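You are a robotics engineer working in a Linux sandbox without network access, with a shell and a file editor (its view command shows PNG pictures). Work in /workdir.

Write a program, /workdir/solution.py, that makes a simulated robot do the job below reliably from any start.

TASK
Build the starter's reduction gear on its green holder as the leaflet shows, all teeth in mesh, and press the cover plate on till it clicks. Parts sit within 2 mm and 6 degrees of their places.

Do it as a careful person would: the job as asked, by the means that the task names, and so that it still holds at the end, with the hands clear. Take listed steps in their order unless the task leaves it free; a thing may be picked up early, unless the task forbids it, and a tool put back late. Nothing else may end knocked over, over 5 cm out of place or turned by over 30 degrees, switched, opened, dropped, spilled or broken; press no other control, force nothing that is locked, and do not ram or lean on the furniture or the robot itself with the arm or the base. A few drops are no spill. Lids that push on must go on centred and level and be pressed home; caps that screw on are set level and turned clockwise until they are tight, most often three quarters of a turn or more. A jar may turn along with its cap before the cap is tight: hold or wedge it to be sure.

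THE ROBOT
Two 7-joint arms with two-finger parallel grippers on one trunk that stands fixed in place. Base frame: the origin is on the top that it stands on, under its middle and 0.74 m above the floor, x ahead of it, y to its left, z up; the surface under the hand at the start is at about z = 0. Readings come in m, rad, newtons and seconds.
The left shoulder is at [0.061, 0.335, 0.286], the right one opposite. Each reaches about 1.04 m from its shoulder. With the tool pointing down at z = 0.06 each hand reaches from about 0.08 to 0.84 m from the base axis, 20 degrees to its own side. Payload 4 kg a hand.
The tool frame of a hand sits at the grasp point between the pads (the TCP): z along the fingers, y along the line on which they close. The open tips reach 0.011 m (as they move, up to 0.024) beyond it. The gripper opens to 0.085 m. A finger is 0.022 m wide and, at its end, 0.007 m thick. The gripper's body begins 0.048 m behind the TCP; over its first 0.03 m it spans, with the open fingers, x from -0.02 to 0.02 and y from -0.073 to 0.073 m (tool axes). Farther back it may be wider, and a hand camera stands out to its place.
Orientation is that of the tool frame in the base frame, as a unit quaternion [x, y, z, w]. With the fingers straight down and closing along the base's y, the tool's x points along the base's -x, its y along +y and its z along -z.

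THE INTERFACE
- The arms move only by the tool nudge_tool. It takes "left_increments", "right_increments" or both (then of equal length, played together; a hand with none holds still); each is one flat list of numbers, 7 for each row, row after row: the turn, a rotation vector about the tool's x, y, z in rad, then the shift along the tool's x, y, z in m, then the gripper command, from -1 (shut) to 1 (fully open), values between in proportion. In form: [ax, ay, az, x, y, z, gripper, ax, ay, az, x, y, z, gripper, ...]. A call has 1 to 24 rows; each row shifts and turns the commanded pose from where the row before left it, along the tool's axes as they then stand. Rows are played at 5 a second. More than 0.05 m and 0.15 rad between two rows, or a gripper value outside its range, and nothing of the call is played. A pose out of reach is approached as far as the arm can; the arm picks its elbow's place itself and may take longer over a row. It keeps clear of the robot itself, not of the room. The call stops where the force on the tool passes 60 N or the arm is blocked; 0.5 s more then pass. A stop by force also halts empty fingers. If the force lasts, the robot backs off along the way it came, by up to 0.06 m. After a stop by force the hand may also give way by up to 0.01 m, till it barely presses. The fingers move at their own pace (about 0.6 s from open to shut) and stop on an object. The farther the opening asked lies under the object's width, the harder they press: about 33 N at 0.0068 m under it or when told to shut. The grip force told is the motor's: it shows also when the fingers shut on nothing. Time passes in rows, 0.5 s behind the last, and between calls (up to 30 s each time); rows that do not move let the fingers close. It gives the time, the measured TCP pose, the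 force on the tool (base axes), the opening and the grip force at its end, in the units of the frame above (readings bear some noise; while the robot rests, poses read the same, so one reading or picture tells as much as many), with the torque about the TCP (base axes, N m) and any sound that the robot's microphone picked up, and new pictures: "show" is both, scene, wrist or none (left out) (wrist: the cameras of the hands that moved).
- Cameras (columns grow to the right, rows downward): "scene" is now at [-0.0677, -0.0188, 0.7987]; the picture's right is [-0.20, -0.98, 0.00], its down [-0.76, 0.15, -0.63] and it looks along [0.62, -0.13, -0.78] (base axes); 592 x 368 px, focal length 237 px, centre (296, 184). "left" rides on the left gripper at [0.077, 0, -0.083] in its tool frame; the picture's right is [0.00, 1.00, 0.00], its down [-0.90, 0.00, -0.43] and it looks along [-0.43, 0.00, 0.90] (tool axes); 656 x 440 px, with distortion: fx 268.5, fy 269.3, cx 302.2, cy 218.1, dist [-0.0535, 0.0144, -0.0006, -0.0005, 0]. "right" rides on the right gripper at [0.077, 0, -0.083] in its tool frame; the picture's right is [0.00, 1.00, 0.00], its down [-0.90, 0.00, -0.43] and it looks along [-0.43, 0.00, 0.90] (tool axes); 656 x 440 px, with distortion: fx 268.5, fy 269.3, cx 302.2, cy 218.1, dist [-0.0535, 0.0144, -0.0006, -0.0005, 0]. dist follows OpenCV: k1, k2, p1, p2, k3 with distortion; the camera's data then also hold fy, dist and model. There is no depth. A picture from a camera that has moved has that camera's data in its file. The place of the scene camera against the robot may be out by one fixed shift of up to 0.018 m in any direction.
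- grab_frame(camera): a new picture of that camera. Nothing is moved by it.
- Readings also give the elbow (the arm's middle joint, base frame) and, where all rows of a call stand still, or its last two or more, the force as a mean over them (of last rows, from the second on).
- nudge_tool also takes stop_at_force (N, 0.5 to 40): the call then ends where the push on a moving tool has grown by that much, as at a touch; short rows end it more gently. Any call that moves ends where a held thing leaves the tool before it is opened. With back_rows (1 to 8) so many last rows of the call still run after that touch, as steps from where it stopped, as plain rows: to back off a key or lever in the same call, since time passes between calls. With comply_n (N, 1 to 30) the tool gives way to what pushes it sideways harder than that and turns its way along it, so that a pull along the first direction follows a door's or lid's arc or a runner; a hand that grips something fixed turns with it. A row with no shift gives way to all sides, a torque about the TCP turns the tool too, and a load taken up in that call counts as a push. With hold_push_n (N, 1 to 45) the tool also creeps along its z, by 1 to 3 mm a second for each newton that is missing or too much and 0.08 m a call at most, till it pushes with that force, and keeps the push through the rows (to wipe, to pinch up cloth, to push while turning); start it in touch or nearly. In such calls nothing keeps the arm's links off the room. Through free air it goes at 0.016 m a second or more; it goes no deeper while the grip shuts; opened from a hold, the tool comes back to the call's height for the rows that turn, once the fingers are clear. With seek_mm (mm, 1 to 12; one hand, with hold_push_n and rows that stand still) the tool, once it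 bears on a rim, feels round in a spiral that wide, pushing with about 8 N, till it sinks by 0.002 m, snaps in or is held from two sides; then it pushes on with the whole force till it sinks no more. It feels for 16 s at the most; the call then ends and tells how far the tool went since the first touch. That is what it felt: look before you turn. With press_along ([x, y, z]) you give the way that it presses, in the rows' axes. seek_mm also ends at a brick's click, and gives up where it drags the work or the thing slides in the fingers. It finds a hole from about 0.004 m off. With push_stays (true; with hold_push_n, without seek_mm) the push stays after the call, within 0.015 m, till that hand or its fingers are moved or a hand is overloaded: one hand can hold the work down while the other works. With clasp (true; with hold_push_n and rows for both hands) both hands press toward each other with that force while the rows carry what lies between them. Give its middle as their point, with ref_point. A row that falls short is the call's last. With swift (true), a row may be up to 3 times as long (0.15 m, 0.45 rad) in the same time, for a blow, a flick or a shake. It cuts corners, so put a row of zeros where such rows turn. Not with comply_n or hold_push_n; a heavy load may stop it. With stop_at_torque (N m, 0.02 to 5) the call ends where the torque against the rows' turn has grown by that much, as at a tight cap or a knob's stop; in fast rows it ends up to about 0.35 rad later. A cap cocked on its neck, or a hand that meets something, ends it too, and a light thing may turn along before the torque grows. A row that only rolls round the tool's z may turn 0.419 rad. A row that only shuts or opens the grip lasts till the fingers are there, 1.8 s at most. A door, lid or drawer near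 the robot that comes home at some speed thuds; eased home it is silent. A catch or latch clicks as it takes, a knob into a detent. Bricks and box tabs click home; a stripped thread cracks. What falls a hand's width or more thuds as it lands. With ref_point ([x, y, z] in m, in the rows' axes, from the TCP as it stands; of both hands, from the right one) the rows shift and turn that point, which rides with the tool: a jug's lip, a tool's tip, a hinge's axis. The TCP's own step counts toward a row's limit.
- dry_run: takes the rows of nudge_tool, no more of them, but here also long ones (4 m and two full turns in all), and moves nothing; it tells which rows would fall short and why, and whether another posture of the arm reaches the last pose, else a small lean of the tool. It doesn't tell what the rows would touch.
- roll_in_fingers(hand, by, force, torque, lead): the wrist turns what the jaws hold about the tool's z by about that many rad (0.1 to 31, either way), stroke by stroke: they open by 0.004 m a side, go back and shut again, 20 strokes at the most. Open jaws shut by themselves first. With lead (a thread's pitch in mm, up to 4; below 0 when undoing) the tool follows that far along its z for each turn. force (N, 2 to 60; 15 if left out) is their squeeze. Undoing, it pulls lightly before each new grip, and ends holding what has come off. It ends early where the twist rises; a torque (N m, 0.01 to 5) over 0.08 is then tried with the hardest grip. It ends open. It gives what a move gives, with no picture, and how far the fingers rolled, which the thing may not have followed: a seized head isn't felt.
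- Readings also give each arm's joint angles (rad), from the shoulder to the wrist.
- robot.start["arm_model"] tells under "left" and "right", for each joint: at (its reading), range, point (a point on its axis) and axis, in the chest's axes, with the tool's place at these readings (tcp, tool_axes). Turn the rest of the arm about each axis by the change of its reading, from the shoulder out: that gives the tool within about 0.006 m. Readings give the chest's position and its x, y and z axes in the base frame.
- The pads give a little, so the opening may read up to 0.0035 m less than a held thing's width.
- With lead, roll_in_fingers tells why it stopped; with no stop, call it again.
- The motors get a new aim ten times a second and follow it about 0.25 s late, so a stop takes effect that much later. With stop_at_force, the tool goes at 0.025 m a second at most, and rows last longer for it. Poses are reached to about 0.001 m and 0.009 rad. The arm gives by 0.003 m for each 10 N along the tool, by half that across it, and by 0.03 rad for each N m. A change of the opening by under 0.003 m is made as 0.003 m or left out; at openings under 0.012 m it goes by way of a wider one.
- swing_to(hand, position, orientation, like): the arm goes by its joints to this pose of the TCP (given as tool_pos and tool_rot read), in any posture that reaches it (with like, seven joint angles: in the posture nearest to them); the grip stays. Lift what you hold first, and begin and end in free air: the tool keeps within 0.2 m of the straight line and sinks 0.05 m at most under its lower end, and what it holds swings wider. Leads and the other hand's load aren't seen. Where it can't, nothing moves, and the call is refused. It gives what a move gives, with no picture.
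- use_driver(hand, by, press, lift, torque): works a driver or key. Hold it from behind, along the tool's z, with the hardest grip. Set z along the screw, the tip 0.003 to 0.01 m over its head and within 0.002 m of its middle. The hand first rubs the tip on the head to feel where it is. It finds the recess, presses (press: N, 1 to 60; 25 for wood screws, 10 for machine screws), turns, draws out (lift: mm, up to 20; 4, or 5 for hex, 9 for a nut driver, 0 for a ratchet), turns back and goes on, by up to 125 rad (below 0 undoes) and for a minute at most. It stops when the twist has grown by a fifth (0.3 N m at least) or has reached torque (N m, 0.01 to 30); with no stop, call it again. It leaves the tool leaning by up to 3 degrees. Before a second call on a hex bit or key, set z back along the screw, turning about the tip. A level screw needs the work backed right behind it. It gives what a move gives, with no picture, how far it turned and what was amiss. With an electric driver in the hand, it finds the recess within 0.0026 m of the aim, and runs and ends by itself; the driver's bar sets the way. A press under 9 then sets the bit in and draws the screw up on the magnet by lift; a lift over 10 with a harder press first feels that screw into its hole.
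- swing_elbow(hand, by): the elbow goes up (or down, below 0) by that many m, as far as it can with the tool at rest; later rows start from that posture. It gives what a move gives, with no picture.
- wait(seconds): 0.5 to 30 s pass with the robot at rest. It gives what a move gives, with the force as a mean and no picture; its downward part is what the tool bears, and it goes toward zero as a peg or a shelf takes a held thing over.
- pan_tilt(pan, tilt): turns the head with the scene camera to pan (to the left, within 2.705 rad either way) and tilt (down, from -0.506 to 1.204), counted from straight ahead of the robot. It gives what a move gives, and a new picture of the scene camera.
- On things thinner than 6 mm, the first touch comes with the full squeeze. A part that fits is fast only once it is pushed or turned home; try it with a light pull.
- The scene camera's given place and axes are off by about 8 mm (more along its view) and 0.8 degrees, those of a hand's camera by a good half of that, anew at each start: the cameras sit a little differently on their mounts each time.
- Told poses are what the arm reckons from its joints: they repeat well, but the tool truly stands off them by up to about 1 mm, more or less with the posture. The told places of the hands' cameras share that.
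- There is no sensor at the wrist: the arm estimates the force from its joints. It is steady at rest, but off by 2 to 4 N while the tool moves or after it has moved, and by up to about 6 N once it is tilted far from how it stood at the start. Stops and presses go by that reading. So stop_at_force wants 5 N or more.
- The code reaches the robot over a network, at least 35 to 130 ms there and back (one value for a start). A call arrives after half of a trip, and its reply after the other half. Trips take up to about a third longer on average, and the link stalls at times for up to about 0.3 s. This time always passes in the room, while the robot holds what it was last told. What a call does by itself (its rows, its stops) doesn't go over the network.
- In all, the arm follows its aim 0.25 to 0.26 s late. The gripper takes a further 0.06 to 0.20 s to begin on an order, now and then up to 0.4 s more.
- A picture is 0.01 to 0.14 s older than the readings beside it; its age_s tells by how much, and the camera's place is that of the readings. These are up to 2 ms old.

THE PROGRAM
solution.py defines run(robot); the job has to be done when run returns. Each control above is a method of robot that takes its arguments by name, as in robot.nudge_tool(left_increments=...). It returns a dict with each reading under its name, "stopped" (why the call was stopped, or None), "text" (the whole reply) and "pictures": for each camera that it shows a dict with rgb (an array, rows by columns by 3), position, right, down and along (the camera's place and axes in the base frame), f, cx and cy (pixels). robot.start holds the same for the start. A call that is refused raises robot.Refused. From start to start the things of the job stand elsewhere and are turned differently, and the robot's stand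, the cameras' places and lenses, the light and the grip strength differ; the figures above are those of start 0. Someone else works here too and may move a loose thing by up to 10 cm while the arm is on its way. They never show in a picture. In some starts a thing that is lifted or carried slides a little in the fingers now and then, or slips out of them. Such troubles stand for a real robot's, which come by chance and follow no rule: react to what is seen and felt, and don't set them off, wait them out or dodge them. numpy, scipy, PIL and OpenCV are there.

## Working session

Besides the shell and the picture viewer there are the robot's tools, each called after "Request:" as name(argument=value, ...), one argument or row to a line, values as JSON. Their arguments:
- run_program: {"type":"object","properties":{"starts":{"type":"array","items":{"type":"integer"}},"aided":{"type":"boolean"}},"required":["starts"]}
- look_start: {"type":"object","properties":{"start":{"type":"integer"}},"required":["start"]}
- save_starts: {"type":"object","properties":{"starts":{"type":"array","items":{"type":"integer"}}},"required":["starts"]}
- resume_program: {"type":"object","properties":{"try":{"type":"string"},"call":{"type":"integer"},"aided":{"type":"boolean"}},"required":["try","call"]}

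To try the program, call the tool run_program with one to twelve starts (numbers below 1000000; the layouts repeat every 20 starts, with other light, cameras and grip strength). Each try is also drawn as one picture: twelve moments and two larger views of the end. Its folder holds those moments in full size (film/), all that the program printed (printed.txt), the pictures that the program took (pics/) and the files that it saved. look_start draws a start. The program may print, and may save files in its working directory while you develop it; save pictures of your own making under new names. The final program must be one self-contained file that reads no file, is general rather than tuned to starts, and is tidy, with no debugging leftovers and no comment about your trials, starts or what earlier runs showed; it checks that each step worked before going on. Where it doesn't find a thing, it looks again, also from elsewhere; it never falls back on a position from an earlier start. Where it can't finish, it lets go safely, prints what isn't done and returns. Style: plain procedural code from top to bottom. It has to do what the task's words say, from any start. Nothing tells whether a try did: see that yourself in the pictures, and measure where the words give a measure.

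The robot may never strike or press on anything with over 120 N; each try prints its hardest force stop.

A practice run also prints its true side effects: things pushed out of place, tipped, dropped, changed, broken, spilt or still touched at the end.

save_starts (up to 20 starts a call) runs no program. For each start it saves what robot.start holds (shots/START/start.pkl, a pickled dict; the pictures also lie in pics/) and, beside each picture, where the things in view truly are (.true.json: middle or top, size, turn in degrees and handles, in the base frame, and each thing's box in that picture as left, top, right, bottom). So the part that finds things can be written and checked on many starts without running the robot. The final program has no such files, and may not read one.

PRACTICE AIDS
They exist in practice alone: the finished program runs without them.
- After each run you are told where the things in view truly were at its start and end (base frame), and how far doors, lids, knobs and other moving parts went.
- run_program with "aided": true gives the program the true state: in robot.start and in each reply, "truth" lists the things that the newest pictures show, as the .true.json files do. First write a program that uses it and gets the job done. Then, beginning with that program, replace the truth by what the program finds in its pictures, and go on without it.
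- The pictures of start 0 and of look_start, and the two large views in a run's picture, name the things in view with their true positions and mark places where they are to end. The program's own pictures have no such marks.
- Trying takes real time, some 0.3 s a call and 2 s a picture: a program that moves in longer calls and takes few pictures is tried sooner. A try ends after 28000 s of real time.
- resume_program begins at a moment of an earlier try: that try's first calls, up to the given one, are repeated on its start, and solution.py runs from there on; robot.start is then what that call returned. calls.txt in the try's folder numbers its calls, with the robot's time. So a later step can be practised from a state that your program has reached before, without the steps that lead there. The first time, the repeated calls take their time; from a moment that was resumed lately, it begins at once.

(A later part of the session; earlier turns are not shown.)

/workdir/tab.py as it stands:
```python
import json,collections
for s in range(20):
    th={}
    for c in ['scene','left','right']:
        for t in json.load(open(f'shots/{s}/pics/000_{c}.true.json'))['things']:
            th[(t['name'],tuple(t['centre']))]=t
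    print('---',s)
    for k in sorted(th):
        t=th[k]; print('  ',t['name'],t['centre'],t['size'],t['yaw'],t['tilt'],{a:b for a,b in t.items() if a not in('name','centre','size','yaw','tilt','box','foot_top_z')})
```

```bash
cd /workdir; head -c 4500 runs/006*/printed.txt
```

```text
 | [452.3  84.  274.3] [452.3  83.8 274.3] [ 0.  0. -2.] [0. 0. 0.] | [ 463.8 -283.8  311.8] [ 463.7 -284.   311.8] [-2. -2.  0.] [-2. -2.  0.] [0.267, 0.435, -0.443, 1.456, 0.188, 1.293, 2.416]
 | [452.1  84.  274.3] [452.3  83.8 274.3] [ 0.  0. -2.] [0. 0. 0.] | [ 463.6 -283.8  311.8] [ 463.7 -284.   311.8] [-2. -2.  0.] [-2. -2.  0.] [0.267, 0.435, -0.443, 1.456, 0.188, 1.293, 2.416]
 | [451.9  84.  274.3] [452.3  83.8 274.3] [ 0.  0. -2.] [0. 0. 0.] | [ 463.4 -283.8  311.8] [ 463.7 -284.   311.8] [-2. -2.  0.] [-2. -2.  0.] [0.267, 0.435, -0.443, 1.456, 0.188, 1.293, 2.416]
 | [451.7  84.  274.3] [452.3  84.  274.2] [ 0.  0. -2.] [ 0.  0. -2.] | [ 463.2 -283.8  311.8] [ 462.5 -283.8  311.8] [-2. -2.  0.] [-2. -2.  0.] [0.267, 0.435, -0.443, 1.456, 0.188, 1.293, 2.416]
 | [451.5  84.  274.3] [451.2  84.2 274.2] [ 0.  0. -2.] [ 0.  0. -2.] | [ 463.  -283.8  311.8] [ 462.5 -283.8  311.8] [-2. -2.  0.] [-2. -2.  0.] [0.267, 0.433, -0.443, 1.459, 0.188, 1.292, 2.414]
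 | [451.3  84.  274.3] [451.3  84.2 274.2] [ 0.  0. -2.] [ 0.  0. -2.] | [ 462.8 -283.8  311.8] [ 462.5 -283.8  311.8] [-2. -2.  0.] [-2. -2.  0.] [0.267, 0.433, -0.443, 1.459, 0.188, 1.292, 2.414]
 | [451.1  84.  274.3] [451.3  84.2 274.2] [ 0.  0. -2.] [ 0.  0. -2.] | [ 462.6 -283.8  311.8] [ 462.5 -283.8  311.8] [-2. -2.  0.] [-2. -2.  0.] [0.267, 0.433, -0.443, 1.459, 0.188, 1.292, 2.414]
 | [450.9  84.  274.3] [451.3  84.2 274.2] [ 0.  0. -2.] [ 0.  0. -2.] | [ 462.4 -283.8  311.8] [ 462.5 -283.8  311.8] [-2. -2.  0.] [-2. -2.  0.] [0.267, 0.433, -0.443, 1.459, 0.188, 1.292, 2.414]
 | [450.7  84.  274.3] [451.3  84.2 274.2] [ 0.  0. -2.] [ 0.  0. -2.] | [ 462.2 -283.8  311.8] [ 462.5 -283.8  311.8] [-2. -2.  0.] [-2. -2.  0.] [0.267, 0.433, -0.443, 1.459, 0.188, 1.292, 2.414]
 | [450.5  84.  274.3] [450.1  83.5 273.9] [ 0.  0. -2.] [ 0.  0. -2.] | [ 462.  -283.8  311.8] [ 461.7 -283.6  311.7] [-2. -2.  0.] [-2. -2.  0.] [0.269, 0.431, -0.443, 1.463, 0.188, 1.292, 2.41]
 | [450.3  84.  274.3] [450.2  83.6 274. ] [ 0.  0. -2.] [ 0.  0. -2.] | [ 461.8 -283.8  311.8] [ 461.7 -283.6  311.6] [-2. -2.  0.] [-2. -2.  0.] [0.269, 0.431, -0.443, 1.461, 0.188, 1.292, 2.412]
 | [450.1  84.  274.3] [450.2  83.6 274. ] [ 0.  0. -2.] [ 0.  0. -2.] | [ 461.6 -283.8  311.8] [ 461.7 -283.6  311.6] [-2. -2.  0.] [-2. -2.  0.] [0.269, 0.431, -0.443, 1.461, 0.188, 1.292, 2.412]
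 | [449.9  84.  274.3] [450.2  83.6 274. ] [ 0.  0. -2.] [ 0.  0. -2.] | [ 461.4 -283.8  311.8] [ 461.7 -283.6  311.6] [-2. -2.  0.] [-2. -2.  0.] [0.269, 0.431, -0.443, 1.461, 0.188, 1.292, 2.412]
 | [450.1  84.  274.3] [450.2  83.6 274. ] [ 0.  0. -2.] [ 0.  0. -2.] | [ 461.6 -283.8  311.8] [ 461.7 -283.6  311.6] [-2. -2.  0.] [-2. -2.  0.] [0.269, 0.431, -0.443, 1.461, 0.188, 1.292, 2.412]
 | [450.3  84.  274.3] [450.2  83.6 274. ] [ 0.  0. -2.] [ 0.  0. -2.] | [ 461.8 -283.8  311.8] [ 461.7 -283.6  311.6] [-2. -2.  0.] [-2. -2.  0.] [0.269, 0.431, -0.443, 1.461, 0.188, 1.292, 2.412]
 | [450.5  84.  274.3] [450.2  83.6 274. ] [ 0.  0. -2.] [ 0.  0. -2.] | [ 462.  -283.8  311.8] [ 461.7 -283.6  311.6] [-2. -2.  0.] [-2. -2.  0.] [0.269, 0.431, -0.443, 1.461, 0.188, 1.292, 2.412]
 | [450.7  84.  274.3] [450.2  83.6 274. ] [ 0.  0. -2.] [ 0.  0. -2.] | [ 462.2 -283.8  311.8] [ 461.7 -283.6  311.6] [-2. -2.  0.] [-2. -2.  0.] [0.269, 0.431, -0.443, 1.461, 0.188, 1.292, 2.412]
 | [450.9  84.  274.3] [451.4  84.3 274. ] [ 0.  0. -2.] [ 0.  0. -2.] | [ 462.4 -283.8  311.8] [ 461.7 -283.6  311.6] [-2. -2.  0.] [-2. -2.  0.] [0.267, 0.433, -0.443, 1.459, 0.188, 1.292, 2.414]
 | [451.1  84.  274.3] [451.3  84.3 273.9] [ 0.  0. -2.] [ 0.  0. -2.] | [ 462.6 -283.8  311.8] [ 462.8 -284.   311.7] [-2. -2.  0.] [-2. -2.  0.] [0.267, 0.433, -0.443, 1.459, 0.188, 1.292, 2.414]
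 | [451.3  84.  274.3] [451.3  84.3 274. ] [ 0.  0. -2.] [ 0.  0. -2.] | [ 462.8 -283.8  311.8] [ 462.7 -284.   311.7] [-2. -2.  0.] [-2. -2.  0.] [0.267, 0.433, -0.443, 1.459, 0.188, 1.292, 2.414]
 | [451.5  84.  274.3] [451.3  84.3 273.9] [ 0.  0. -2.] [ 0.  0. -2.] | [ 463.  -283.8  311.8] [ 462.7 -284.   311.7] [-2. -2.  0.] [-2. -2.  0.] [0.267, 0.433, -0.443, 1.459, 0.188, 1.292, 2.414]
 | [451.5  84.  274.3] [451.3  84.3 273.9] [ 0.  0. -2.] [ 0.  0. -2.] | [ 463.  -283.8  311.8] [ 462.7 -284.   311.7] [-2. -2.  0.] [-2. -2.  0.] [0.267, 0.433, -0.443, 1.459, 0.188, 1.292, 2.414]
 | [451.5  84.  274.3] [451.3  84.3 273.9] [ 0.  0. -2.] [ 0.  0. -2.] | [ 463.  -283.8  311.8] [ 462.7 -284.   311.7] [-2. -2.  0.] [-2. -2.  0.] [0.267,
```

```bash
cd /workdir; sed -n 25,42p runs/006*/printed.txt | cut -c1-170
```

```text
 | [451.5  84.  274.3] [451.3  84.3 273.9] [ 0.  0. -2.] [ 0.  0. -2.] | [ 463.  -283.8  311.8] [ 462.7 -284.   311.7] [-2. -2.  0.] [-2. -2.  0.] [0.267, 0.433, -0.443, 
 | [451.5  84.  269.3] [451.1  84.1 269.3] [ 0.  0. -2.] [ 0.  0. -2.] | [ 463.  -283.8  306.8] [ 462.5 -283.9  306.8] [-2. -2.  0.] [-2. -2.  0.] [0.267, 0.436, -0.443, 
 | [451.5  84.  264.3] [451.4  84.2 264.1] [ 0.  0. -2.] [ 0.  0. -2.] | [ 463.  -283.8  301.8] [ 462.5 -283.7  301.4] [-2. -2.  0.] [-2. -2.  0.] [0.267, 0.44, -0.443, 1
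 | [451.5  84.  259.3] [451.3  84.1 259.3] [ 0.  0. -2.] [ 0.  0. -2.] | [ 463.  -283.8  296.8] [ 462.6 -283.4  297.1] [-2. -2.  0.] [-2. -2.  0.] [0.267, 0.445, -0.442, 
 | [451.5  84.  254.3] [451.4  84.  253.9] [ 0.  0. -2.] [ 0.  0. -2.] | [ 463.  -283.8  291.8] [ 462.4 -284.   291.3] [-2. -2.  0.] [ 0. -2.  0.] [0.267, 0.449, -0.442, 
 | [451.5  84.  249.3] [451.7  83.7 248.9] [ 0.  0. -2.] [ 0.  0. -2.] | [ 463.1 -283.7  286.8] [ 462.8 -284.1  286.9] [-2. -2.  0.] [-2. -2.  0.] [0.267, 0.454, -0.442, 
 | [451.5  84.  244.3] [451.3  83.7 244.6] [ 0.  0. -2.] [ 0.  0. -2.] | [ 463.1 -283.7  281.8] [ 463.1 -284.1  282. ] [-2. -2.  0.] [-2. -2.  0.] [0.269, 0.457, -0.44, 1
 | [451.5  84.  239.3] [451.6  83.8 238.4] [ 0.  0. -2.] [ 0.  0. -2.] | [ 463.1 -283.7  276.8] [ 462.9 -284.4  277.1] [-2. -2.  0.] [-2. -2.  0.] [0.269, 0.464, -0.44, 1
 | [451.5  84.  234.3] [451.7  83.6 234.4] [ 0.  0. -2.] [ 0.  0. -2.] | [ 463.1 -283.7  271.8] [ 463.2 -284.3  272. ] [-2. -2.  0.] [-2. -2.  0.] [0.269, 0.468, -0.438, 
 | [451.5  84.  234.3] [451.7  83.6 234.6] [0. 0. 0.] [ 0.  0. -2.] | [ 463.1 -283.7  271.8] [ 463.  -284.4  272.1] [-2. -2.  2.] [-2. -2.  0.] [0.269, 0.468, -0.438, 1.5
 | [451.5  84.  234.3] [451.7  83.6 234.6] [0. 0. 2.] [ 0.  0. -2.] | [ 463.1 -283.7  271.8] [ 463.1 -284.4  272.1] [-2. -2.  4.] [-2. -2.  0.] [0.269, 0.468, -0.438, 1.5
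 | [451.5  84.  234.3] [451.8  83.6 234.5] [0. 0. 4.] [0. 0. 8.] | [ 463.1 -283.7  271.8] [ 463.1 -284.4  272.1] [-2. -2.  6.] [-2. -2.  8.] [0.267, 0.468, -0.442, 1.541,
 | [451.5  84.  234.3] [451.7  83.6 234.5] [0. 0. 6.] [0. 0. 8.] | [ 463.1 -283.7  271.8] [ 463.1 -284.4  272.1] [-2. -2.  8.] [-2. -2.  8.] [0.267, 0.468, -0.442, 1.541,
 | [451.5  84.  234.3] [451.7  83.6 234.5] [0. 0. 8.] [0. 0. 8.] | [ 463.1 -283.7  271.8] [ 463.1 -284.4  272.1] [-2. -2. 10.] [-2. -2.  8.] [0.267, 0.468, -0.442, 1.541,
 | [451.5  84.  234.3] [451.7  83.6 234.5] [ 0.  0. 10.] [0. 0. 8.] | [ 463.1 -283.7  271.8] [ 463.1 -284.4  272.1] [-2. -2. 12.] [-2. -2.  8.] [0.267, 0.468, -0.442, 1.5
 | [451.5  84.  234.3] [451.7  83.6 234.5] [ 0.  0. 12.] [0. 0. 8.] | [ 463.1 -283.7  271.8] [ 463.1 -284.4  272.1] [-2. -2. 14.] [-2. -2.  8.] [0.267, 0.468, -0.442, 1.5
 | [451.5  84.  234.3] [451.7  83.6 234.5] [ 0.  0. 14.] [ 0.  0. 16.] | [ 463.1 -283.7  271.8] [ 463.1 -284.4  272. ] [-2. -2. 16.] [-2. -2. 18.] [0.265, 0.468, -0.443, 
 | [451.5  84.  234.3] [451.7  83.6 234.4] [ 2.  0. 14.] [ 0.  0. 16.] | [ 463.1 -283.7  271.8] [ 463.1 -284.4  272.1] [-0. -2. 16.] [-2. -2. 18.] [0.265, 0.469, -0.443, 
```

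```bash
cd /workdir; cat > base0.py <<'E'
import numpy as np, cv2, math, pickle
from scipy.spatial.transform import Rotation as Rot
S = {}
C = {}
CAM=np.array([0.077,0,-0.083])
def note(r):
    S['r'] = r
    return r
def pose(h):
    r = S['r']
    return np.array(r[h+'_tool_pos']), Rot.from_quat(r[h+'_tool_rot']).as_matrix()
def begin(robot):
    note(robot.start)
    for h in ('left','right'): C[h]=pose(h)
def down(yaw=0.0, pitch=0.0):
    return (Rot.from_euler('z', yaw) * Rot.from_euler('y', pitch) * Rot.from_quat([0,1,0,0])).as_matrix()
def rows_to(p0, R0, p1, R1, g, step=0.045, turn=0.14):
    rv = Rot.from_matrix(R0.T @ R1).as_rotvec()
    n = max(1, int(math.ceil(max(np.linalg.norm(p1-p0)/step, np.linalg.norm(rv)/turn))))
    rows = []; R = R0
    for i in range(n):
        rows.append(list(rv/n) + list(R.T @ (p1-p0)/n) + [g])
        R = R @ Rot.from_rotvec(rv/n).as_matrix()
    return rows
def play(robot, h, rows, **kw):
    for i in range(0, len(rows), 24):
        k = dict(kw)
        if i+24 < len(rows): k.pop('show', None)
        r = note(robot.nudge_tool(**{h+'_increments': [float(x) for row in rows[i:i+24] for x in row]}, **k))
        if r['stopped']: break
    return r
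def path(robot, h, way, g=1.0, step=0.045, **kw):
    p0, R0 = C[h]
    rows=[]
    for p,R in way:
        p=np.array(p,float)
        rows+=rows_to(p0,R0,p,R,g,step); p0,R0=p,R
    r = play(robot, h, rows, **kw)
    p1, R1 = pose(h)
    e=Rot.from_matrix(R.T@R1).as_rotvec()
    C[h]=(p,R) if np.abs(p1-p).max()<0.0015 and np.abs(e).max()<0.015 and not r['stopped'] else (p1,R1)
    print('move', h, np.round(p,4), 'err', np.round((p1-p)*1000,1), np.round(e,3), r['stopped'], r['time'], r[h+'_ft_force'], r[h+'_width'])
    return r
def move(robot,h,p,R,g=1.0,**kw): return path(robot,h,[(p,R)],g,**kw)
def look(robot,h,t,d,yaw=0,pitch=0,ang=0.15,g=1.0,safe=0.14):
    R=down(yaw,pitch)
    v=R@np.array([-math.sin(ang),0,math.cos(ang)])
    p=np.array(t)-v*d-R@CAM
    p0,R0=C[h]
    return path(robot,h,[([p0[0],p0[1],max(p0[2],safe)],R0),([p[0],p[1],max(p[2],safe)],R),(p,R),(p,R)],g,show='wrist')
E
cat base0.py > solution.py; cat >> solution.py <<'E'
def run(robot):
    begin(robot)
    move(robot,'left',[0.35,0.35,0.35],down())
    H=[0.365,-0.04,0.05]
    for yaw,pit,ang in [(-1.5,0,0.25),(-0.7,0,0.25),(0,0,0.25),(0.8,0,0.25),(1.6,0,0.25),(2.3,0,0.25),(1.5,-0.6,0.35),(0,-0.6,0.35),(0,0.4,0.35)]:
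        look(robot,'right',H,0.18,yaw,pit,ang)
    K=[0.328,0.108,0.03]
    for yaw,pit,ang,d in [(0,0,0.1,0.14),(0.8,0,0.1,0.14),(1.6,0,0.1,0.14),(2.3,0,0.1,0.14),(0.8,-0.7,0.3,0.17),(0,-0.7,0.3,0.17),(1.3,-1.0,0.3,0.19)]:
        look(robot,'right',K,d,yaw,pit,ang)
    move(robot,'right',[0.4,-0.3,0.3],down(0),g=-1,show='wrist')
    robot.grab_frame(camera='right')
    move(robot,'left',[0.35,0.2,0.25],down(-0.5))
    for t,views in [([0.463,0.056,0.01],[(-1.57,0,0.0,0.13),(-2.3,0,0.1,0.13),(-0.9,0,0.6,0.14)]),
                    ([0.463,0.144,0.08],[(-1.57,0,0.0,0.135),(0,0,0.6,0.14),(0,-0.7,0.55,0.14),(-1,-0.7,0.55,0.14)]),
                    ([0.504,0.296,0.07],[(-1.57,0,0.0,0.125),(0,0,0.6,0.15),(0.3,-0.7,0.55,0.16),(0.4,-0.9,0.55,0.17)])]:
        for yaw,pit,ang,d in views:
            look(robot,'left',t,d,yaw,pit,ang,safe=0.17)
    for yaw,pit,ang in [(-2.3,0,0.25),(-1.5,0,0.25),(-0.7,0,0.25),(0,0,0.25),(0.8,0,0.25),(-1.5,-0.6,0.35),(0,-0.6,0.35)]:
        look(robot,'left',H,0.18,yaw,pit,ang,safe=0.17)
E
```

```text
(no output)
```

Request:
run_program(
  starts=[0],
)

```text
start 0: the program ran to its end; ended at 109 s after 38 calls; force stops 0; side effects: none; picture: runs/007_start0/film.png
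truly, at the start (base frame, m): gear case middle [0.328, 0.108, 0.022], turned -125.0 degrees; planet carrier middle [0.504, 0.296, 0.04], turned 7.0 degrees; ring gear middle [0.463, 0.056, 0.007], turned -96.0 degrees; sun gear middle [0.463, 0.144, 0.08], turned -95.0 degrees; planet bush middle [0.37, -0.158, 0.006], turned -1.0 degrees; planet gear middle [0.467, -0.048, 0.006], turned 75.0 degrees; planet bush middle [0.322, -0.183, 0.006], turned -165.0 degrees; planet gear middle [0.243, -0.255, 0.006], turned -161.0 degrees; gear damper middle [0.26, -0.311, 0.007], turned 170.0 degrees; planet gear middle [0.406, -0.19, 0.006], turned 170.0 degrees; cover plate middle [0.462, -0.367, 0.007], turned -30.0 degrees; wooden shaft block middle [0.466, 0.184, 0.032], turned -95.0 degrees; gear leaflet middle [0.625, -0.002, 0.133], turned -91.0 degrees; end cover middle [0.462, 0.435, 0.024], turned -100.0 degrees; blue regulator middle [0.352, 0.421, 0.01], turned -102.0 degrees
truly, at the end (base frame, m): gear case middle [0.328, 0.108, 0.022], turned -125.0 degrees; planet carrier middle [0.504, 0.296, 0.04], turned 7.0 degrees; ring gear middle [0.463, 0.056, 0.007], turned -96.0 degrees; sun gear middle [0.463, 0.144, 0.08], turned -95.0 degrees; gear damper middle [0.201, 0.079, 0.007], turned -158.0 degrees; planet bush middle [0.37, -0.158, 0.006], turned -1.0 degrees; planet gear middle [0.467, -0.048, 0.006], turned 75.0 degrees; gear damper middle [0.227, -0.09, 0.007], turned -13.0 degrees; planet bush middle [0.322, -0.183, 0.006], turned -165.0 degrees; planet gear middle [0.243, -0.255, 0.006], turned -161.0 degrees; gear damper middle [0.26, -0.311, 0.007], turned 170.0 degrees; planet bush middle [0.193, -0.181, 0.006], turned -75.0 degrees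; planet gear middle [0.406, -0.19, 0.006], turned 170.0 degrees; cover plate middle [0.462, -0.367, 0.007], turned -30.0 degrees; wooden shaft block middle [0.466, 0.184, 0.032], turned -95.0 degrees; gear leaflet middle [0.625, -0.002, 0.133], turned -91.0 degrees
 0.2] [ 0.005  0.002 -0.004] None 39.4 [1.6, 0.7, 0.7] 0.0851
move right [0.2973 0.108  0.108 ] err [ 1.  -0.1  0.4] [ 0.002 -0.002 -0.005] None 41.8 [-0.1, -0.1, -0.2] 0.0851
move right [0.3088 0.039  0.1008] err [-1.8 26.1 40.4] [0.347 0.103 0.295] None 44.3 [2.1, 0.0, 0.1] 0.0851
move right [ 0.4 -0.3  0.3] err [ 0.  -0.9 -1.4] [-0.008  0.002 -0.002] None 46.9 [0.2, 1.3, 1.1] 0.0
move left [0.35 0.2  0.25] err [ 0.2 -0.1 -0.6] [-0.004  0.001  0.003] None 48.5 [0.7, 0.0, 2.1] 0.0851
move left [ 0.4631 -0.021   0.057 ] err [ -3.7   7.3 115.7] [-0.     0.003 -0.036] None 52.1 [0.8, 1.2, 0.5] 0.0851
move left [0.4203 0.0083 0.0564] err [ 38.1 -21.7 115.9] [ 0.003  0.004 -0.757] None 53.2 [0.2, -1.1, 1.0] 0.0851
move left [0.4617 0.0576 0.0425] err [ 0.3 -1.1 -0.1] [ 0.002 -0.001  0.004] None 55.8 [0.4, 0.7, 0.0] 0.0851
move left [0.4631 0.067  0.132 ] err [-1.2 -1.8 -0.7] [-0.001 -0.007 -0.02 ] None 59.3 [0.5, 1.9, 1.1] 0.0851
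move left [0.461  0.144  0.1125] err [-1.   0.3 -0. ] [-0.002 -0.004 -0.002] None 63.1 [2.3, -0.6, 1.3] 0.0851
move left [0.4425 0.144  0.1103] err [ 0.2  0.3 -0.7] [-0.001 -0.002  0.004] None 65.7 [1.1, 2.6, 2.1] 0.0851
move left [0.4519 0.1612 0.1103] err [-0.  -0.  -0.2] [-0.001  0.    -0.001] None 69.1 [1.0, 1.6, 2.4] 0.0851
move left [0.5041 0.219  0.112 ] err [0.6 0.9 0.6] [-0.003 -0.    -0.005] None 73.7 [1.4, 1.0, 1.2] 0.0851
move left [0.4963 0.296  0.1108] err [-0.6  1.1  0.3] [-0.006 -0.002 -0.004] None 77.6 [1.2, 1.1, 1.7] 0.0851
move left [0.4663 0.2843 0.1066] err [-0.2  0.5 -0.1] [-0.004 -0.002 -0.007] None 80.7 [0.6, -0.4, 3.3] 0.0851
move left [0.4525 0.2742 0.0992] err [ 1.5 -0.3 47.3] [-0.005 -0.002 -0.   ] None 86.7 [0.9, 1.2, 2.8] 0.0851
move left [ 0.3434 -0.0642  0.1414] err [14.9 45.4 28.2] [-0.158 -0.036 -0.334] None 91.6 [1.4, -1.7, 1.4] 0.0851
move left [ 0.3673 -0.0724  0.1414] err [-0.4 -0.5  0.7] [0.001 0.004 0.001] None 93.6 [0.3, 1.5, 1.7] 0.0851
move left [ 0.3898 -0.0609  0.1414] err [-0.   0.5  0.7] [-0.005 -0.002  0.002] None 95.9 [-1.6, 1.3, 1.2] 0.0851
move left [ 0.3975 -0.04    0.1414] err [-0.2  0.3  0.5] [ 0.    -0.004  0.002] None 98.1 [-0.2, 0.0, 0.3] 0.0851
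move left [ 0.3876 -0.0167  0.1414] err [0.5 0.  0.1] [-0.001  0.002  0.001] None 100.4 [1.2, 1.1, 1.5] 0.0851
move left [ 0.3625 -0.0041  0.1297] err [-0.2 -0.2  0.5] [-0.002  0.002  0.   ] None 105.0 [1.9, 1.9, 2.5] 0.0851
move left [ 0.329  -0.04    0.1297] err [-0.3 -0.2  0.1] [ 0.001 -0.001  0.004] None 108.6 [2.2, 0.9, 1.1] 0.0851
```

```bash
cd /workdir; head -18 runs/007*/printed.txt; cat > sheet.py <<'E'
import sys,glob
from PIL import Image, ImageDraw
def sheet(fs,out,cols=4,scale=0.75,crop=None):
    ims=[Image.open(f).convert('RGB') for f in fs]
    if crop: ims=[i.crop(crop) for i in ims]
    w,h=int(ims[0].width*scale),int(ims[0].height*scale)
    S=Image.new('RGB',(w*cols,h*((len(fs)+cols-1)//cols)))
    for i,(im,f) in enumerate(zip(ims,fs)):
        im=im.resize((w,h),Image.LANCZOS); ImageDraw.Draw(im).text((2,2),f.split('/')[-1][:-4],fill=(255,255,0))
        S.paste(im,((i%cols)*w,(i//cols)*h))
    S.save(out)
if __name__=='__main__':
    sheet(sorted(glob.glob(sys.argv[1]))[int(sys.argv[3]):int(sys.argv[4])],sys.argv[2],int(sys.argv[5]),float(sys.argv[6]))
E
python3 sheet.py 'runs/007*/pics/*right.png' pics/a.png 1 19 4 0.7; python3 sheet.py 'runs/007*/pics/*left.png' pics/b.png 1 19 4 0.7
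```

```text
move left [0.35 0.35 0.35] err [ 0.3 -0.1  0. ] [ 0.004 -0.004  0.   ] None 3.6 [2.1, 1.1, 2.5] 0.0851
move right [ 0.3673 -0.0724  0.1414] err [-0.7 -0.1 -0.6] [-0.003 -0.006 -0.001] None 7.0 [1.2, 0.2, 1.8] 0.0851
move right [ 0.3898 -0.0609  0.1414] err [ 0.6 -0.5 -0. ] [-0.001 -0.002  0.002] None 9.3 [0.9, 0.1, 0.6] 0.0851
move right [ 0.3975 -0.04    0.1414] err [ 0.4 -0.5 -0.7] [0.002 0.    0.   ] None 11.5 [0.7, 0.4, 0.6] 0.0851
move right [ 0.3876 -0.0167  0.1414] err [-0.1  0.2 -0.2] [-0.002 -0.001  0.001] None 13.9 [1.6, -0.4, 1.1] 0.0851
move right [ 0.3641 -0.0075  0.1414] err [ 0.  -0.4 -0.7] [-0.001 -0.001 -0.002] None 16.2 [1.1, -0.3, 1.6] 0.0851
move right [ 0.3434 -0.0158  0.1414] err [ 9.1  3.8 -0.6] [ 0.002 -0.001  0.357] None 18.0 [0.5, -0.4, 1.1] 0.0851
move right [ 0.3625 -0.0759  0.1297] err [-0.7 -0.5  0. ] [ 0.    -0.002  0.   ] None 20.4 [1.6, 0.3, 1.1] 0.0851
move right [ 0.329  -0.04    0.1297] err [-0.2 -0.1  1.1] [-0.002 -0.001  0.001] None 24.1 [0.7, 0.0, 0.8] 0.0851
move right [ 0.4126 -0.04    0.1233] err [-0.5  0.2  0.1] [ 0.003 -0.001 -0.004] None 26.8 [1.3, 0.4, 2.0] 0.0851
move right [0.391  0.108  0.0863] err [-0.8  0.3  0.5] [0.    0.002 0.   ] None 29.0 [0.5, -1.1, 1.3] 0.0851
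move right [0.3719 0.1532 0.0863] err [-1.   0.4  0.1] [0.    0.004 0.001] None 31.8 [0.9, 0.2, 0.7] 0.0851
move right [0.3262 0.171  0.0863] err [-1.4 -0.3 -0.2] [-0.     0.003 -0.002] None 34.5 [-0.7, 0.6, -0.5] 0.0851
move right [0.286  0.155  0.0863] err [23.5  9.9 53.6] [ 0.001 -0.003  0.448] None 36.4 [0.0, 0.2, 0.8] 0.0851
move right [0.3066 0.086  0.108 ] err [ 1.1 -0.6  0.2] [ 0.005  0.002 -0.004] None 39.4 [1.6, 0.7, 0.7] 0.0851
move right [0.2973 0.108  0.108 ] err [ 1.  -0.1  0.4] [ 0.002 -0.002 -0.005] None 41.8 [-0.1, -0.1, -0.2] 0.0851
move right [0.3088 0.039  0.1008] err [-1.8 26.1 40.4] [0.347 0.103 0.295] None 44.3 [2.1, 0.0, 0.1] 0.0851
move right [ 0.4 -0.3  0.3] err [ 0.  -0.9 -1.4] [-0.008  0.002 -0.002] None 46.9 [0.2, 1.3, 1.1] 0.0
```

View /workdir/pics/a.png

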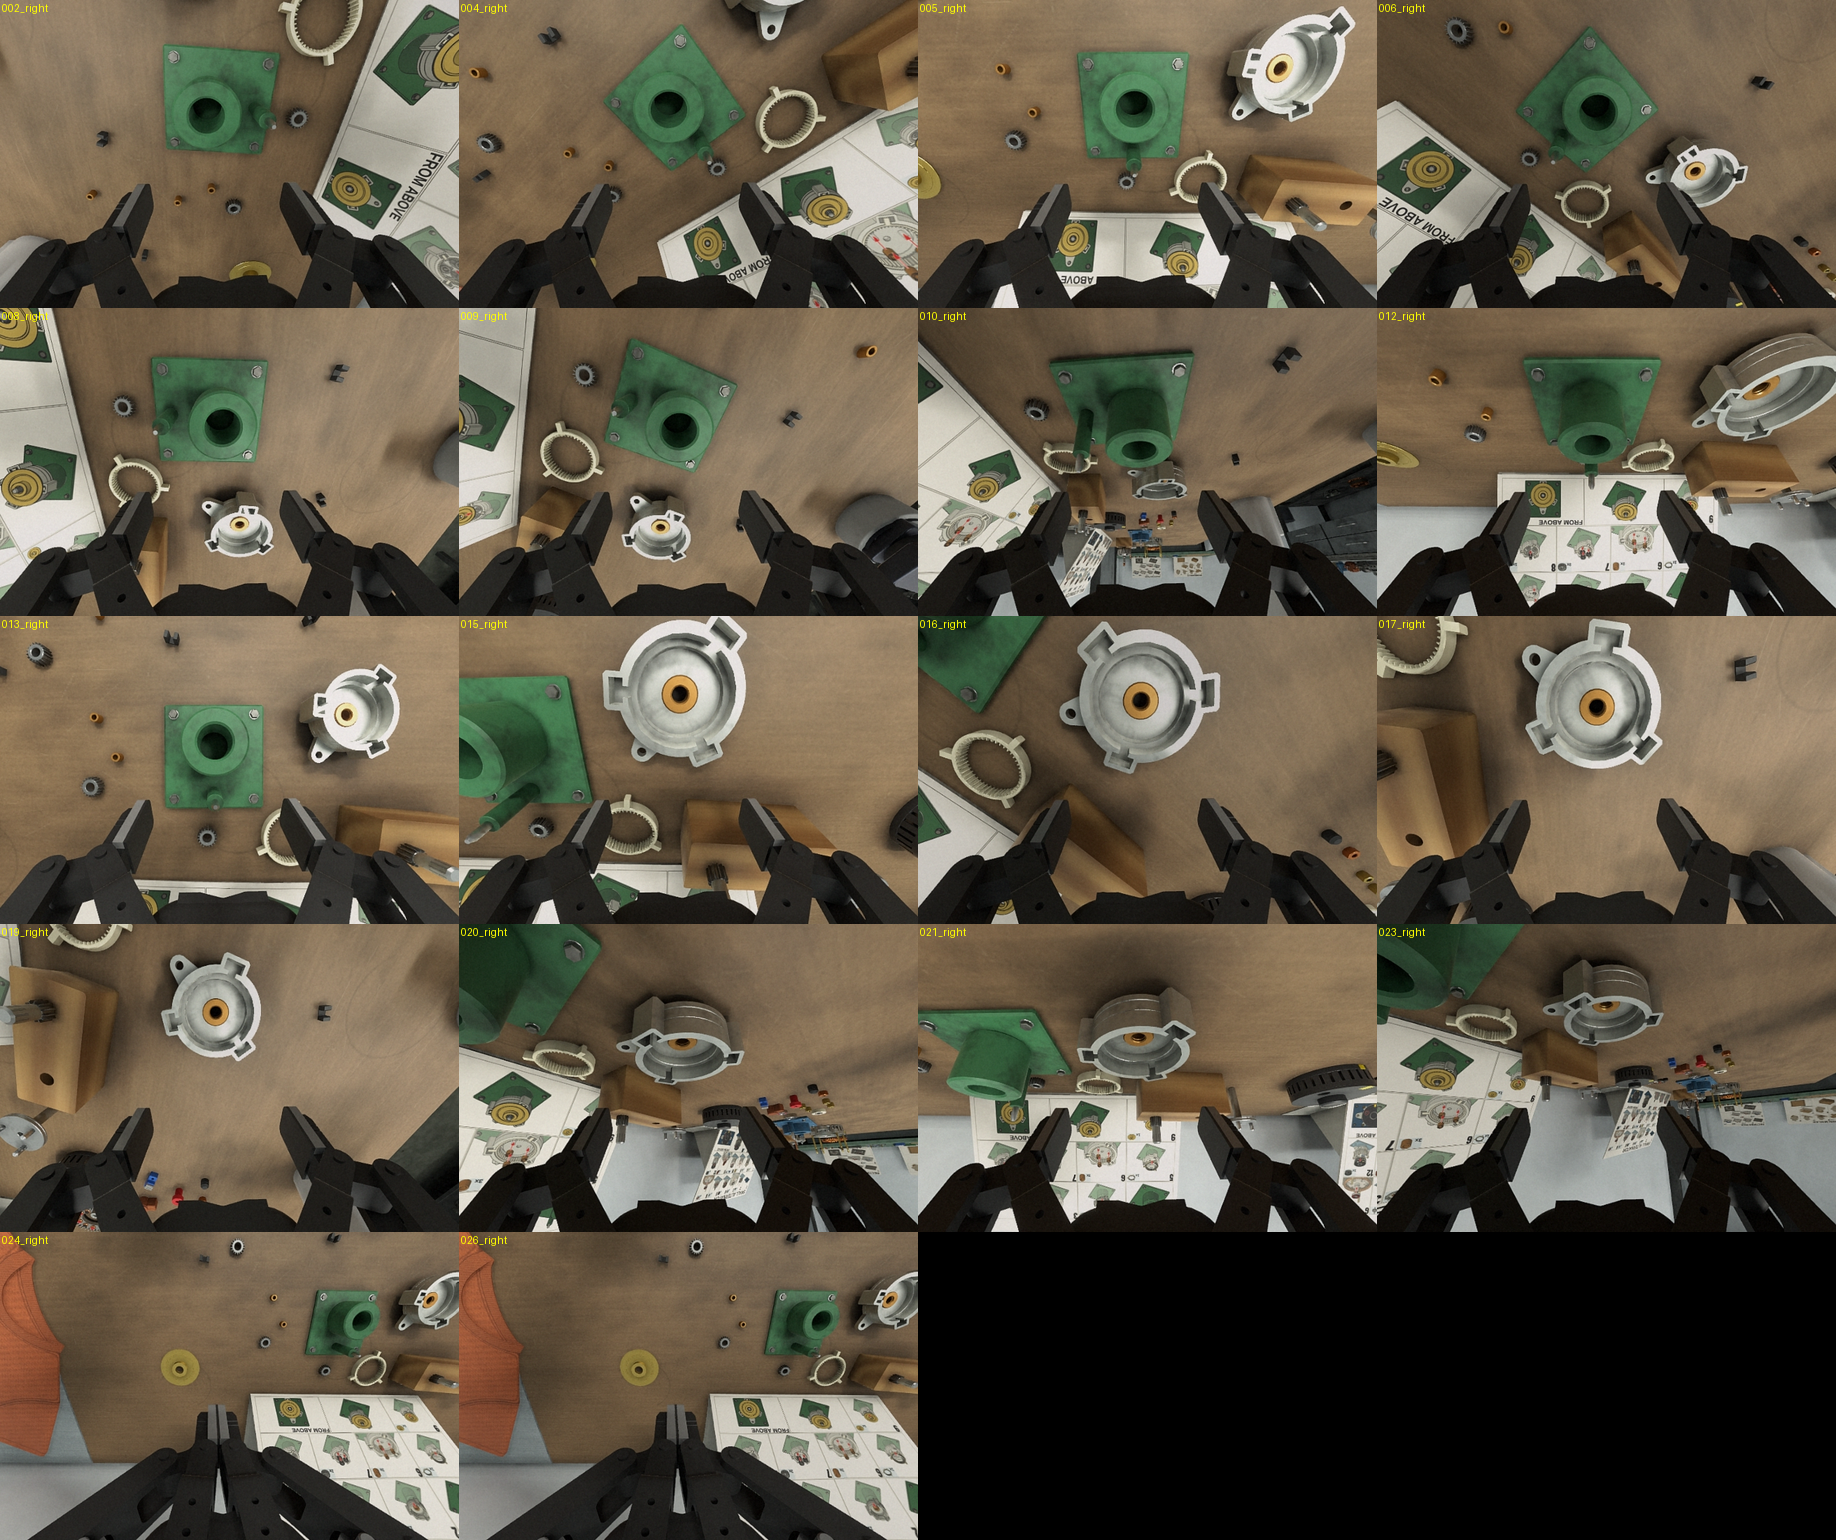

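View /workdir/pics/b.png

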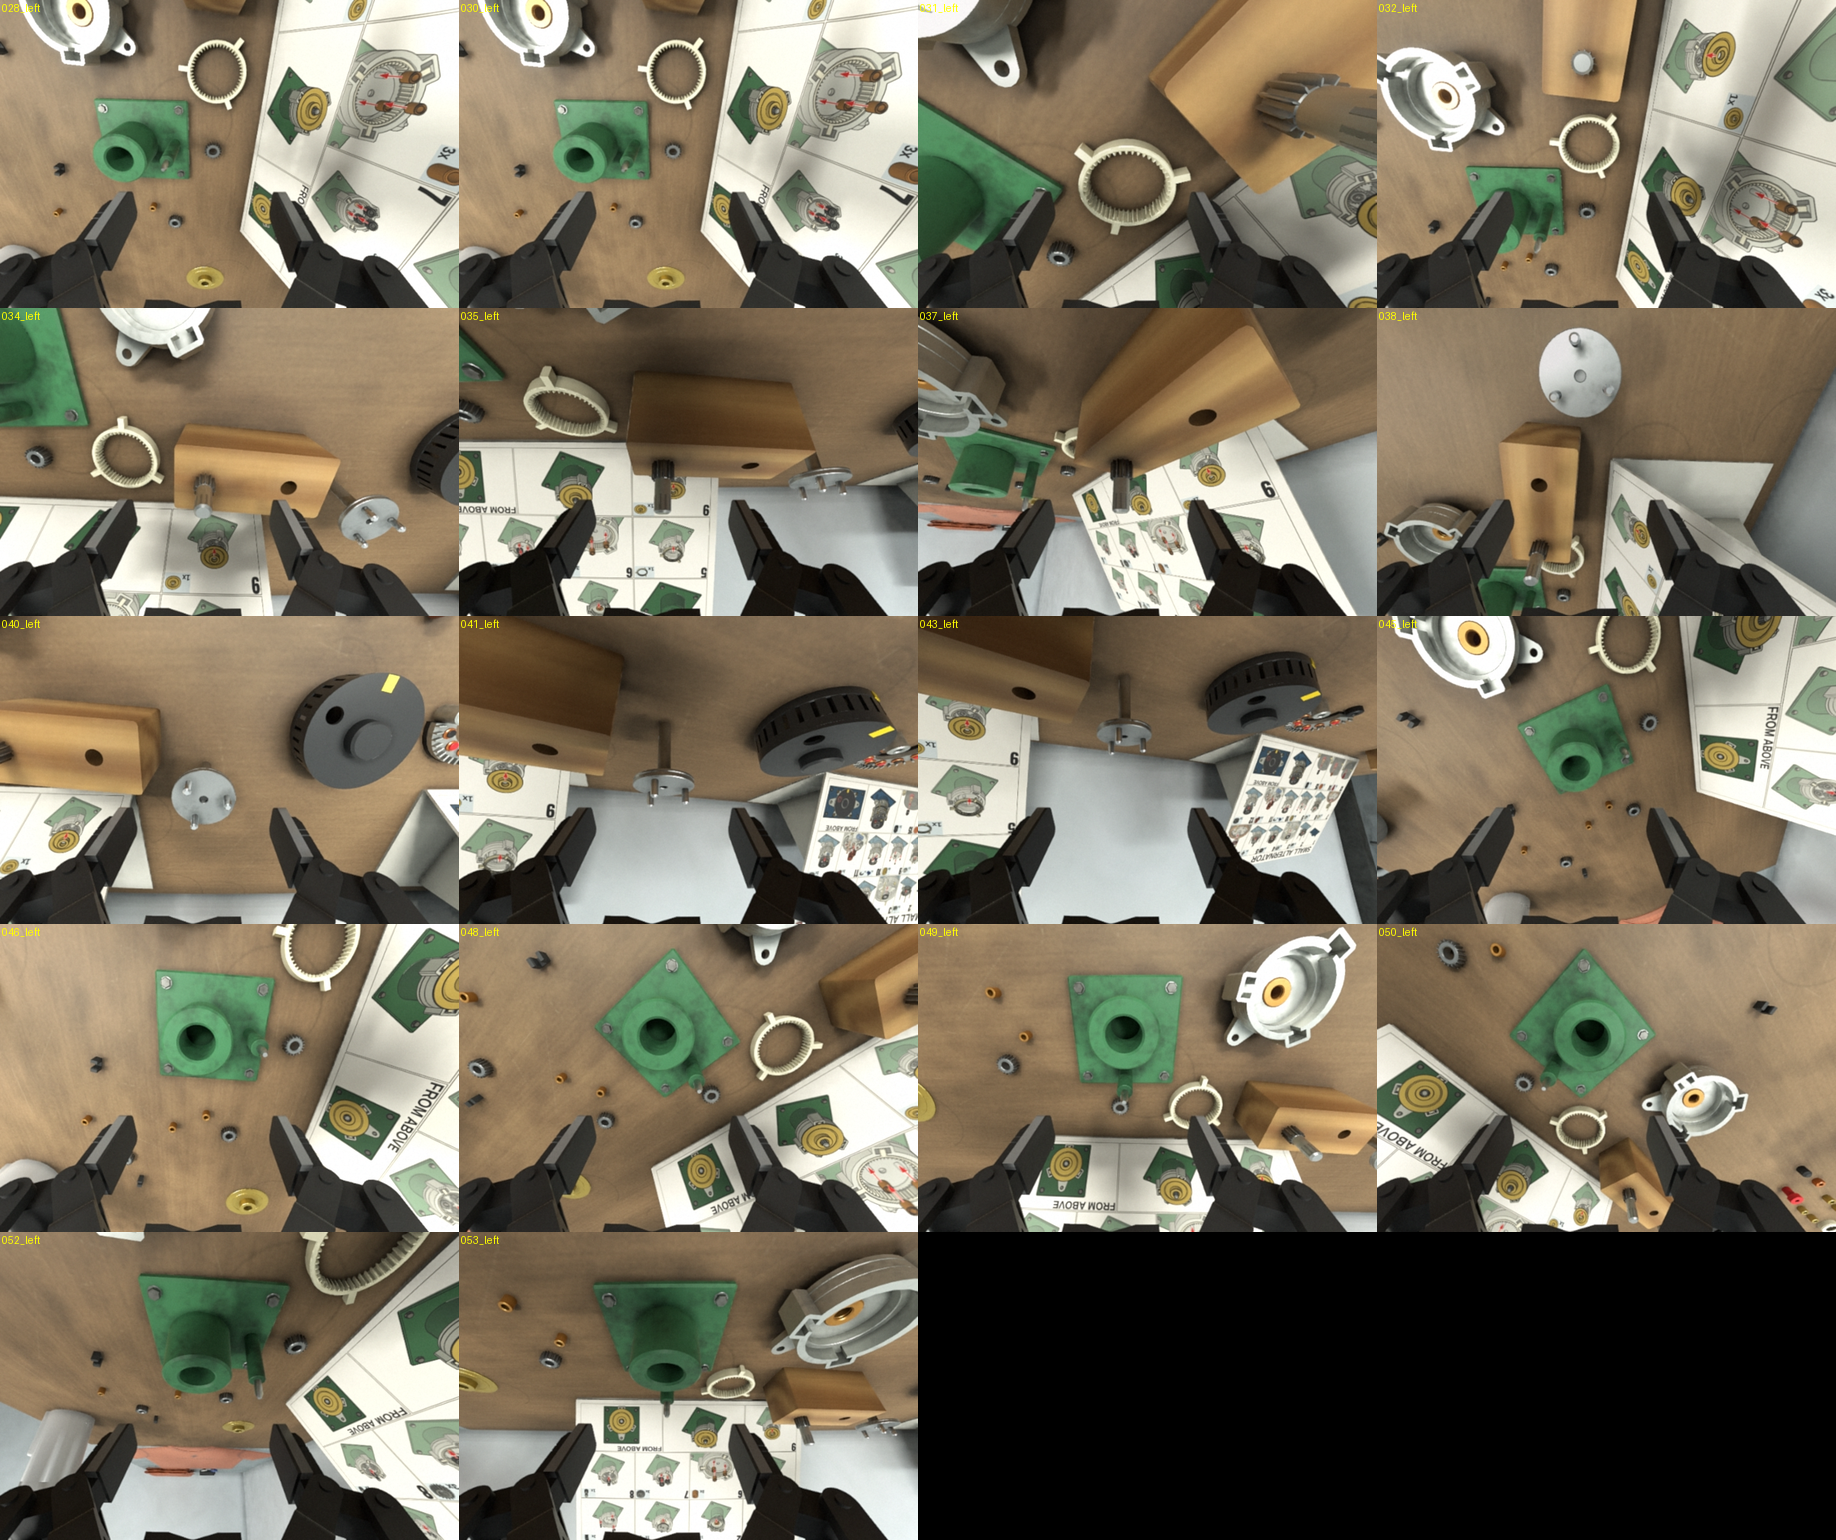

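```bash
cd /workdir; cat > dv.py <<'E'
import numpy as np, cv2, json, glob, pickle, math
from scipy.spatial.transform import Rotation as Rot
from scipy.optimize import least_squares
from PIL import Image
def load(f):
    d=json.load(open(f[:-4]+'.json'))
    d={k:(np.array(v) if isinstance(v,list) else v) for k,v in d.items()}
    d['rgb']=np.array(Image.open(f).convert('RGB')); d['name']=f
    return d
def campose(v,cal=None):
    R=np.stack([v['right'],v['down'],v['along']],1); U,_,Vt=np.linalg.svd(R); R=U@Vt
    p=v['position']
    if cal is not None:
        p=p+R@cal[:3]; R=R@Rot.from_rotvec(cal[3:6]).as_matrix()
    if 'fix' in v:
        p=p+R@v['fix'][:3]; R=R@Rot.from_rotvec(v['fix'][3:]).as_matrix()
    return p,R
def distort(v,q):
    x,y=q[...,0]/q[...,2],q[...,1]/q[...,2]
    k1,k2,p1,p2,k3=v.get('dist',np.zeros(5))
    r2=x*x+y*y; s=1+r2*(k1+r2*(k2+r2*k3))
    return np.stack([v['cx']+v['f']*(x*s+2*p1*x*y+p2*(r2+2*x*x)), v['cy']+v.get('fy',v['f'])*(y*s+p1*(r2+2*y*y)+2*p2*x*y)],-1)
def proj(v,P,cal=None):
    p,R=campose(v,cal); return distort(v,(np.asarray(P)-p)@R)
def norm(v,uv):
    K=np.array([[v['f'],0,v['cx']],[0,v.get('fy',v['f']),v['cy']],[0,0,1]])
    n=cv2.undistortPointsIter(np.asarray(uv,float).reshape(-1,1,2),K,v.get('dist',np.zeros(5)),None,None,(3,30,1e-9)).reshape(-1,2)
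    return np.c_[n,np.ones(len(n))]
def ray(v,uv,cal=None):
    p,R=campose(v,cal); return p,norm(v,uv)@R.T
def onplane(v,uv,z,cal=None):
    p,d=ray(v,uv,cal); return p+d*((z-p[2])/d[:,2])[:,None]
def ortho(v,c,z,half,res,cal=None,yaw=0):
    n=int(2*half/res); a=(np.arange(n)-(n-1)/2)*res
    X,Y=np.meshgrid(a,-a)
    P=np.stack([c[0]+X*math.cos(yaw)-Y*math.sin(yaw),c[1]+X*math.sin(yaw)+Y*math.cos(yaw),np.full_like(X,z)],-1)
    uv=proj(v,P,cal).astype(np.float32)
    return cv2.remap(v['rgb'],uv[...,0],uv[...,1],cv2.INTER_CUBIC)
def grid(im,half,res,step=0.01):
    im=im.copy(); n=im.shape[0]
    for k in range(-int(half/step),int(half/step)+1):
        u=int(round((n-1)/2+k*step/res))
        if 0<=u<n:
            col=(255,0,0) if k==0 else (0,255,255)
            im[::4,u]=col; im[u,::4]=col
    return im
def save(ims,name,cols=3):
    h,w=ims[0].shape[:2]; S=np.zeros((h*((len(ims)+cols-1)//cols),w*cols,3),np.uint8)
    for i,im in enumerate(ims): S[(i//cols)*h:(i//cols+1)*h,(i%cols)*w:(i%cols+1)*w]=im
    Image.fromarray(S).save(name)
E
cat > ba.py <<'E'
from dv import *
import sys
def feats(v):
    g=cv2.cvtColor(v['rgb'],cv2.COLOR_RGB2GRAY)
    m=np.full(g.shape,255,np.uint8); m[255:]=0; m[255:380,230:390]=255
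    s=cv2.SIFT_create(contrastThreshold=0.008,enable_precise_upscale=True); k,d=s.detectAndCompute(g,m)
    return np.array([x.pt for x in k]),d
def resid(cal,V,M):
    out=[]
    for i,j,a,b in M:
        p,R=campose(V[i],cal); q,Q=campose(V[j],cal)
        da=a@R.T; db=b@Q.T; t=q-p
        na=np.cross(t,da); nb=np.cross(t,db)
        e=np.sum(na*db,1)
        out.append(268*e/np.sqrt(np.sum((na@Q)[:,:2]**2,1)+np.sum((nb@R)[:,:2]**2,1)))
    return out
cals={}
for h in ('right','left'):
    V=[load(f) for f in sorted(glob.glob(f'runs/007*/pics/*{h}.png'))[1:]]
    if h=='right': V=V[:-2]
    F=[feats(v) for v in V]; M=[]
    bf=cv2.BFMatcher()
    for i in range(len(V)):
        for j in range(i):
            if np.linalg.norm(V[i]['position']-V[j]['position'])<0.02: continue
            m=[x for x,y in bf.knnMatch(F[i][1],F[j][1],2) if x.distance<0.7*y.distance]
            if len(m)>8: M.append((i,j,norm(V[i],F[i][0][[x.queryIdx for x in m]]),norm(V[j],F[j][0][[x.trainIdx for x in m]])))
    cal=np.zeros(6)
    for sc in (5,2,0.7,0.4):
        cal=least_squares(lambda c:np.concatenate(resid(c,V,M)),cal,loss='cauchy',f_scale=sc,x_scale=0.01).x
        r=np.concatenate(resid(cal,V,M)); print(h,len(M),len(r),np.round(cal*1000,2),np.median(abs(r)),np.mean(abs(r)<1))
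    cals[h]=cal
pickle.dump(cals,open('cal0.pkl','wb'))
E
python3 ba.py
```

```text
right 97 2547 [-4.23  2.37 -4.06  7.8   6.94 12.12] 3.916010894768249 0.3985080486847271
right 97 2547 [-3.77  2.11 -3.99  6.25  5.44 10.69] 3.895208904074077 0.3985080486847271
right 97 2547 [-3.74  2.1  -4.05  5.88  5.48 10.11] 3.9160959969905678 0.3992932862190813
right 97 2547 [-3.74  2.16 -4.03  6.13  5.63  9.88] 3.9494500051945116 0.39968590498625833
left 140 4147 [ 4.72 -1.69  0.46  2.08 -0.68  0.82] 9.355617527349393 0.3706293706293706
left 140 4147 [ 6.   -2.16  0.72  0.29 -5.14 -0.16] 9.282173057436731 0.3819628647214854
left 140 4147 [ 6.45 -2.23  0.77  0.06 -6.64 -0.59] 9.303236319511 0.3848565227875573
left 140 4147 [ 6.51 -2.2   0.76  0.17 -6.8  -0.69] 9.342928582698743 0.38365083192669397
```

```bash
cd /workdir; cat >> ba.py <<'E'
    print('inlier rms',np.sqrt(np.mean(r[abs(r)<1.5]**2)))
E
python3 ba.py | grep rms; cat > m1.py <<'E'
from dv import *
cal=pickle.load(open('cal0.pkl','rb'))
L=lambda n,h='right':load(glob.glob(f'runs/007*/pics/{n:03d}_{h}.png')[0])
ims=[]
for z in (0.006,0.066):
    for n in (2,5,8):
        ims.append(grid(ortho(L(n),(0.36,-0.04),z,0.08,0.00025,cal['right']),0.08,0.00025))
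save(ims,'pics/a.png')
E
python3 m1.py
```

```text
  File "/workdir/ba.py", line 34
    print('inlier rms',np.sqrt(np.mean(r[abs(r)<1.5]**2)))
IndentationError: unexpected indent
```

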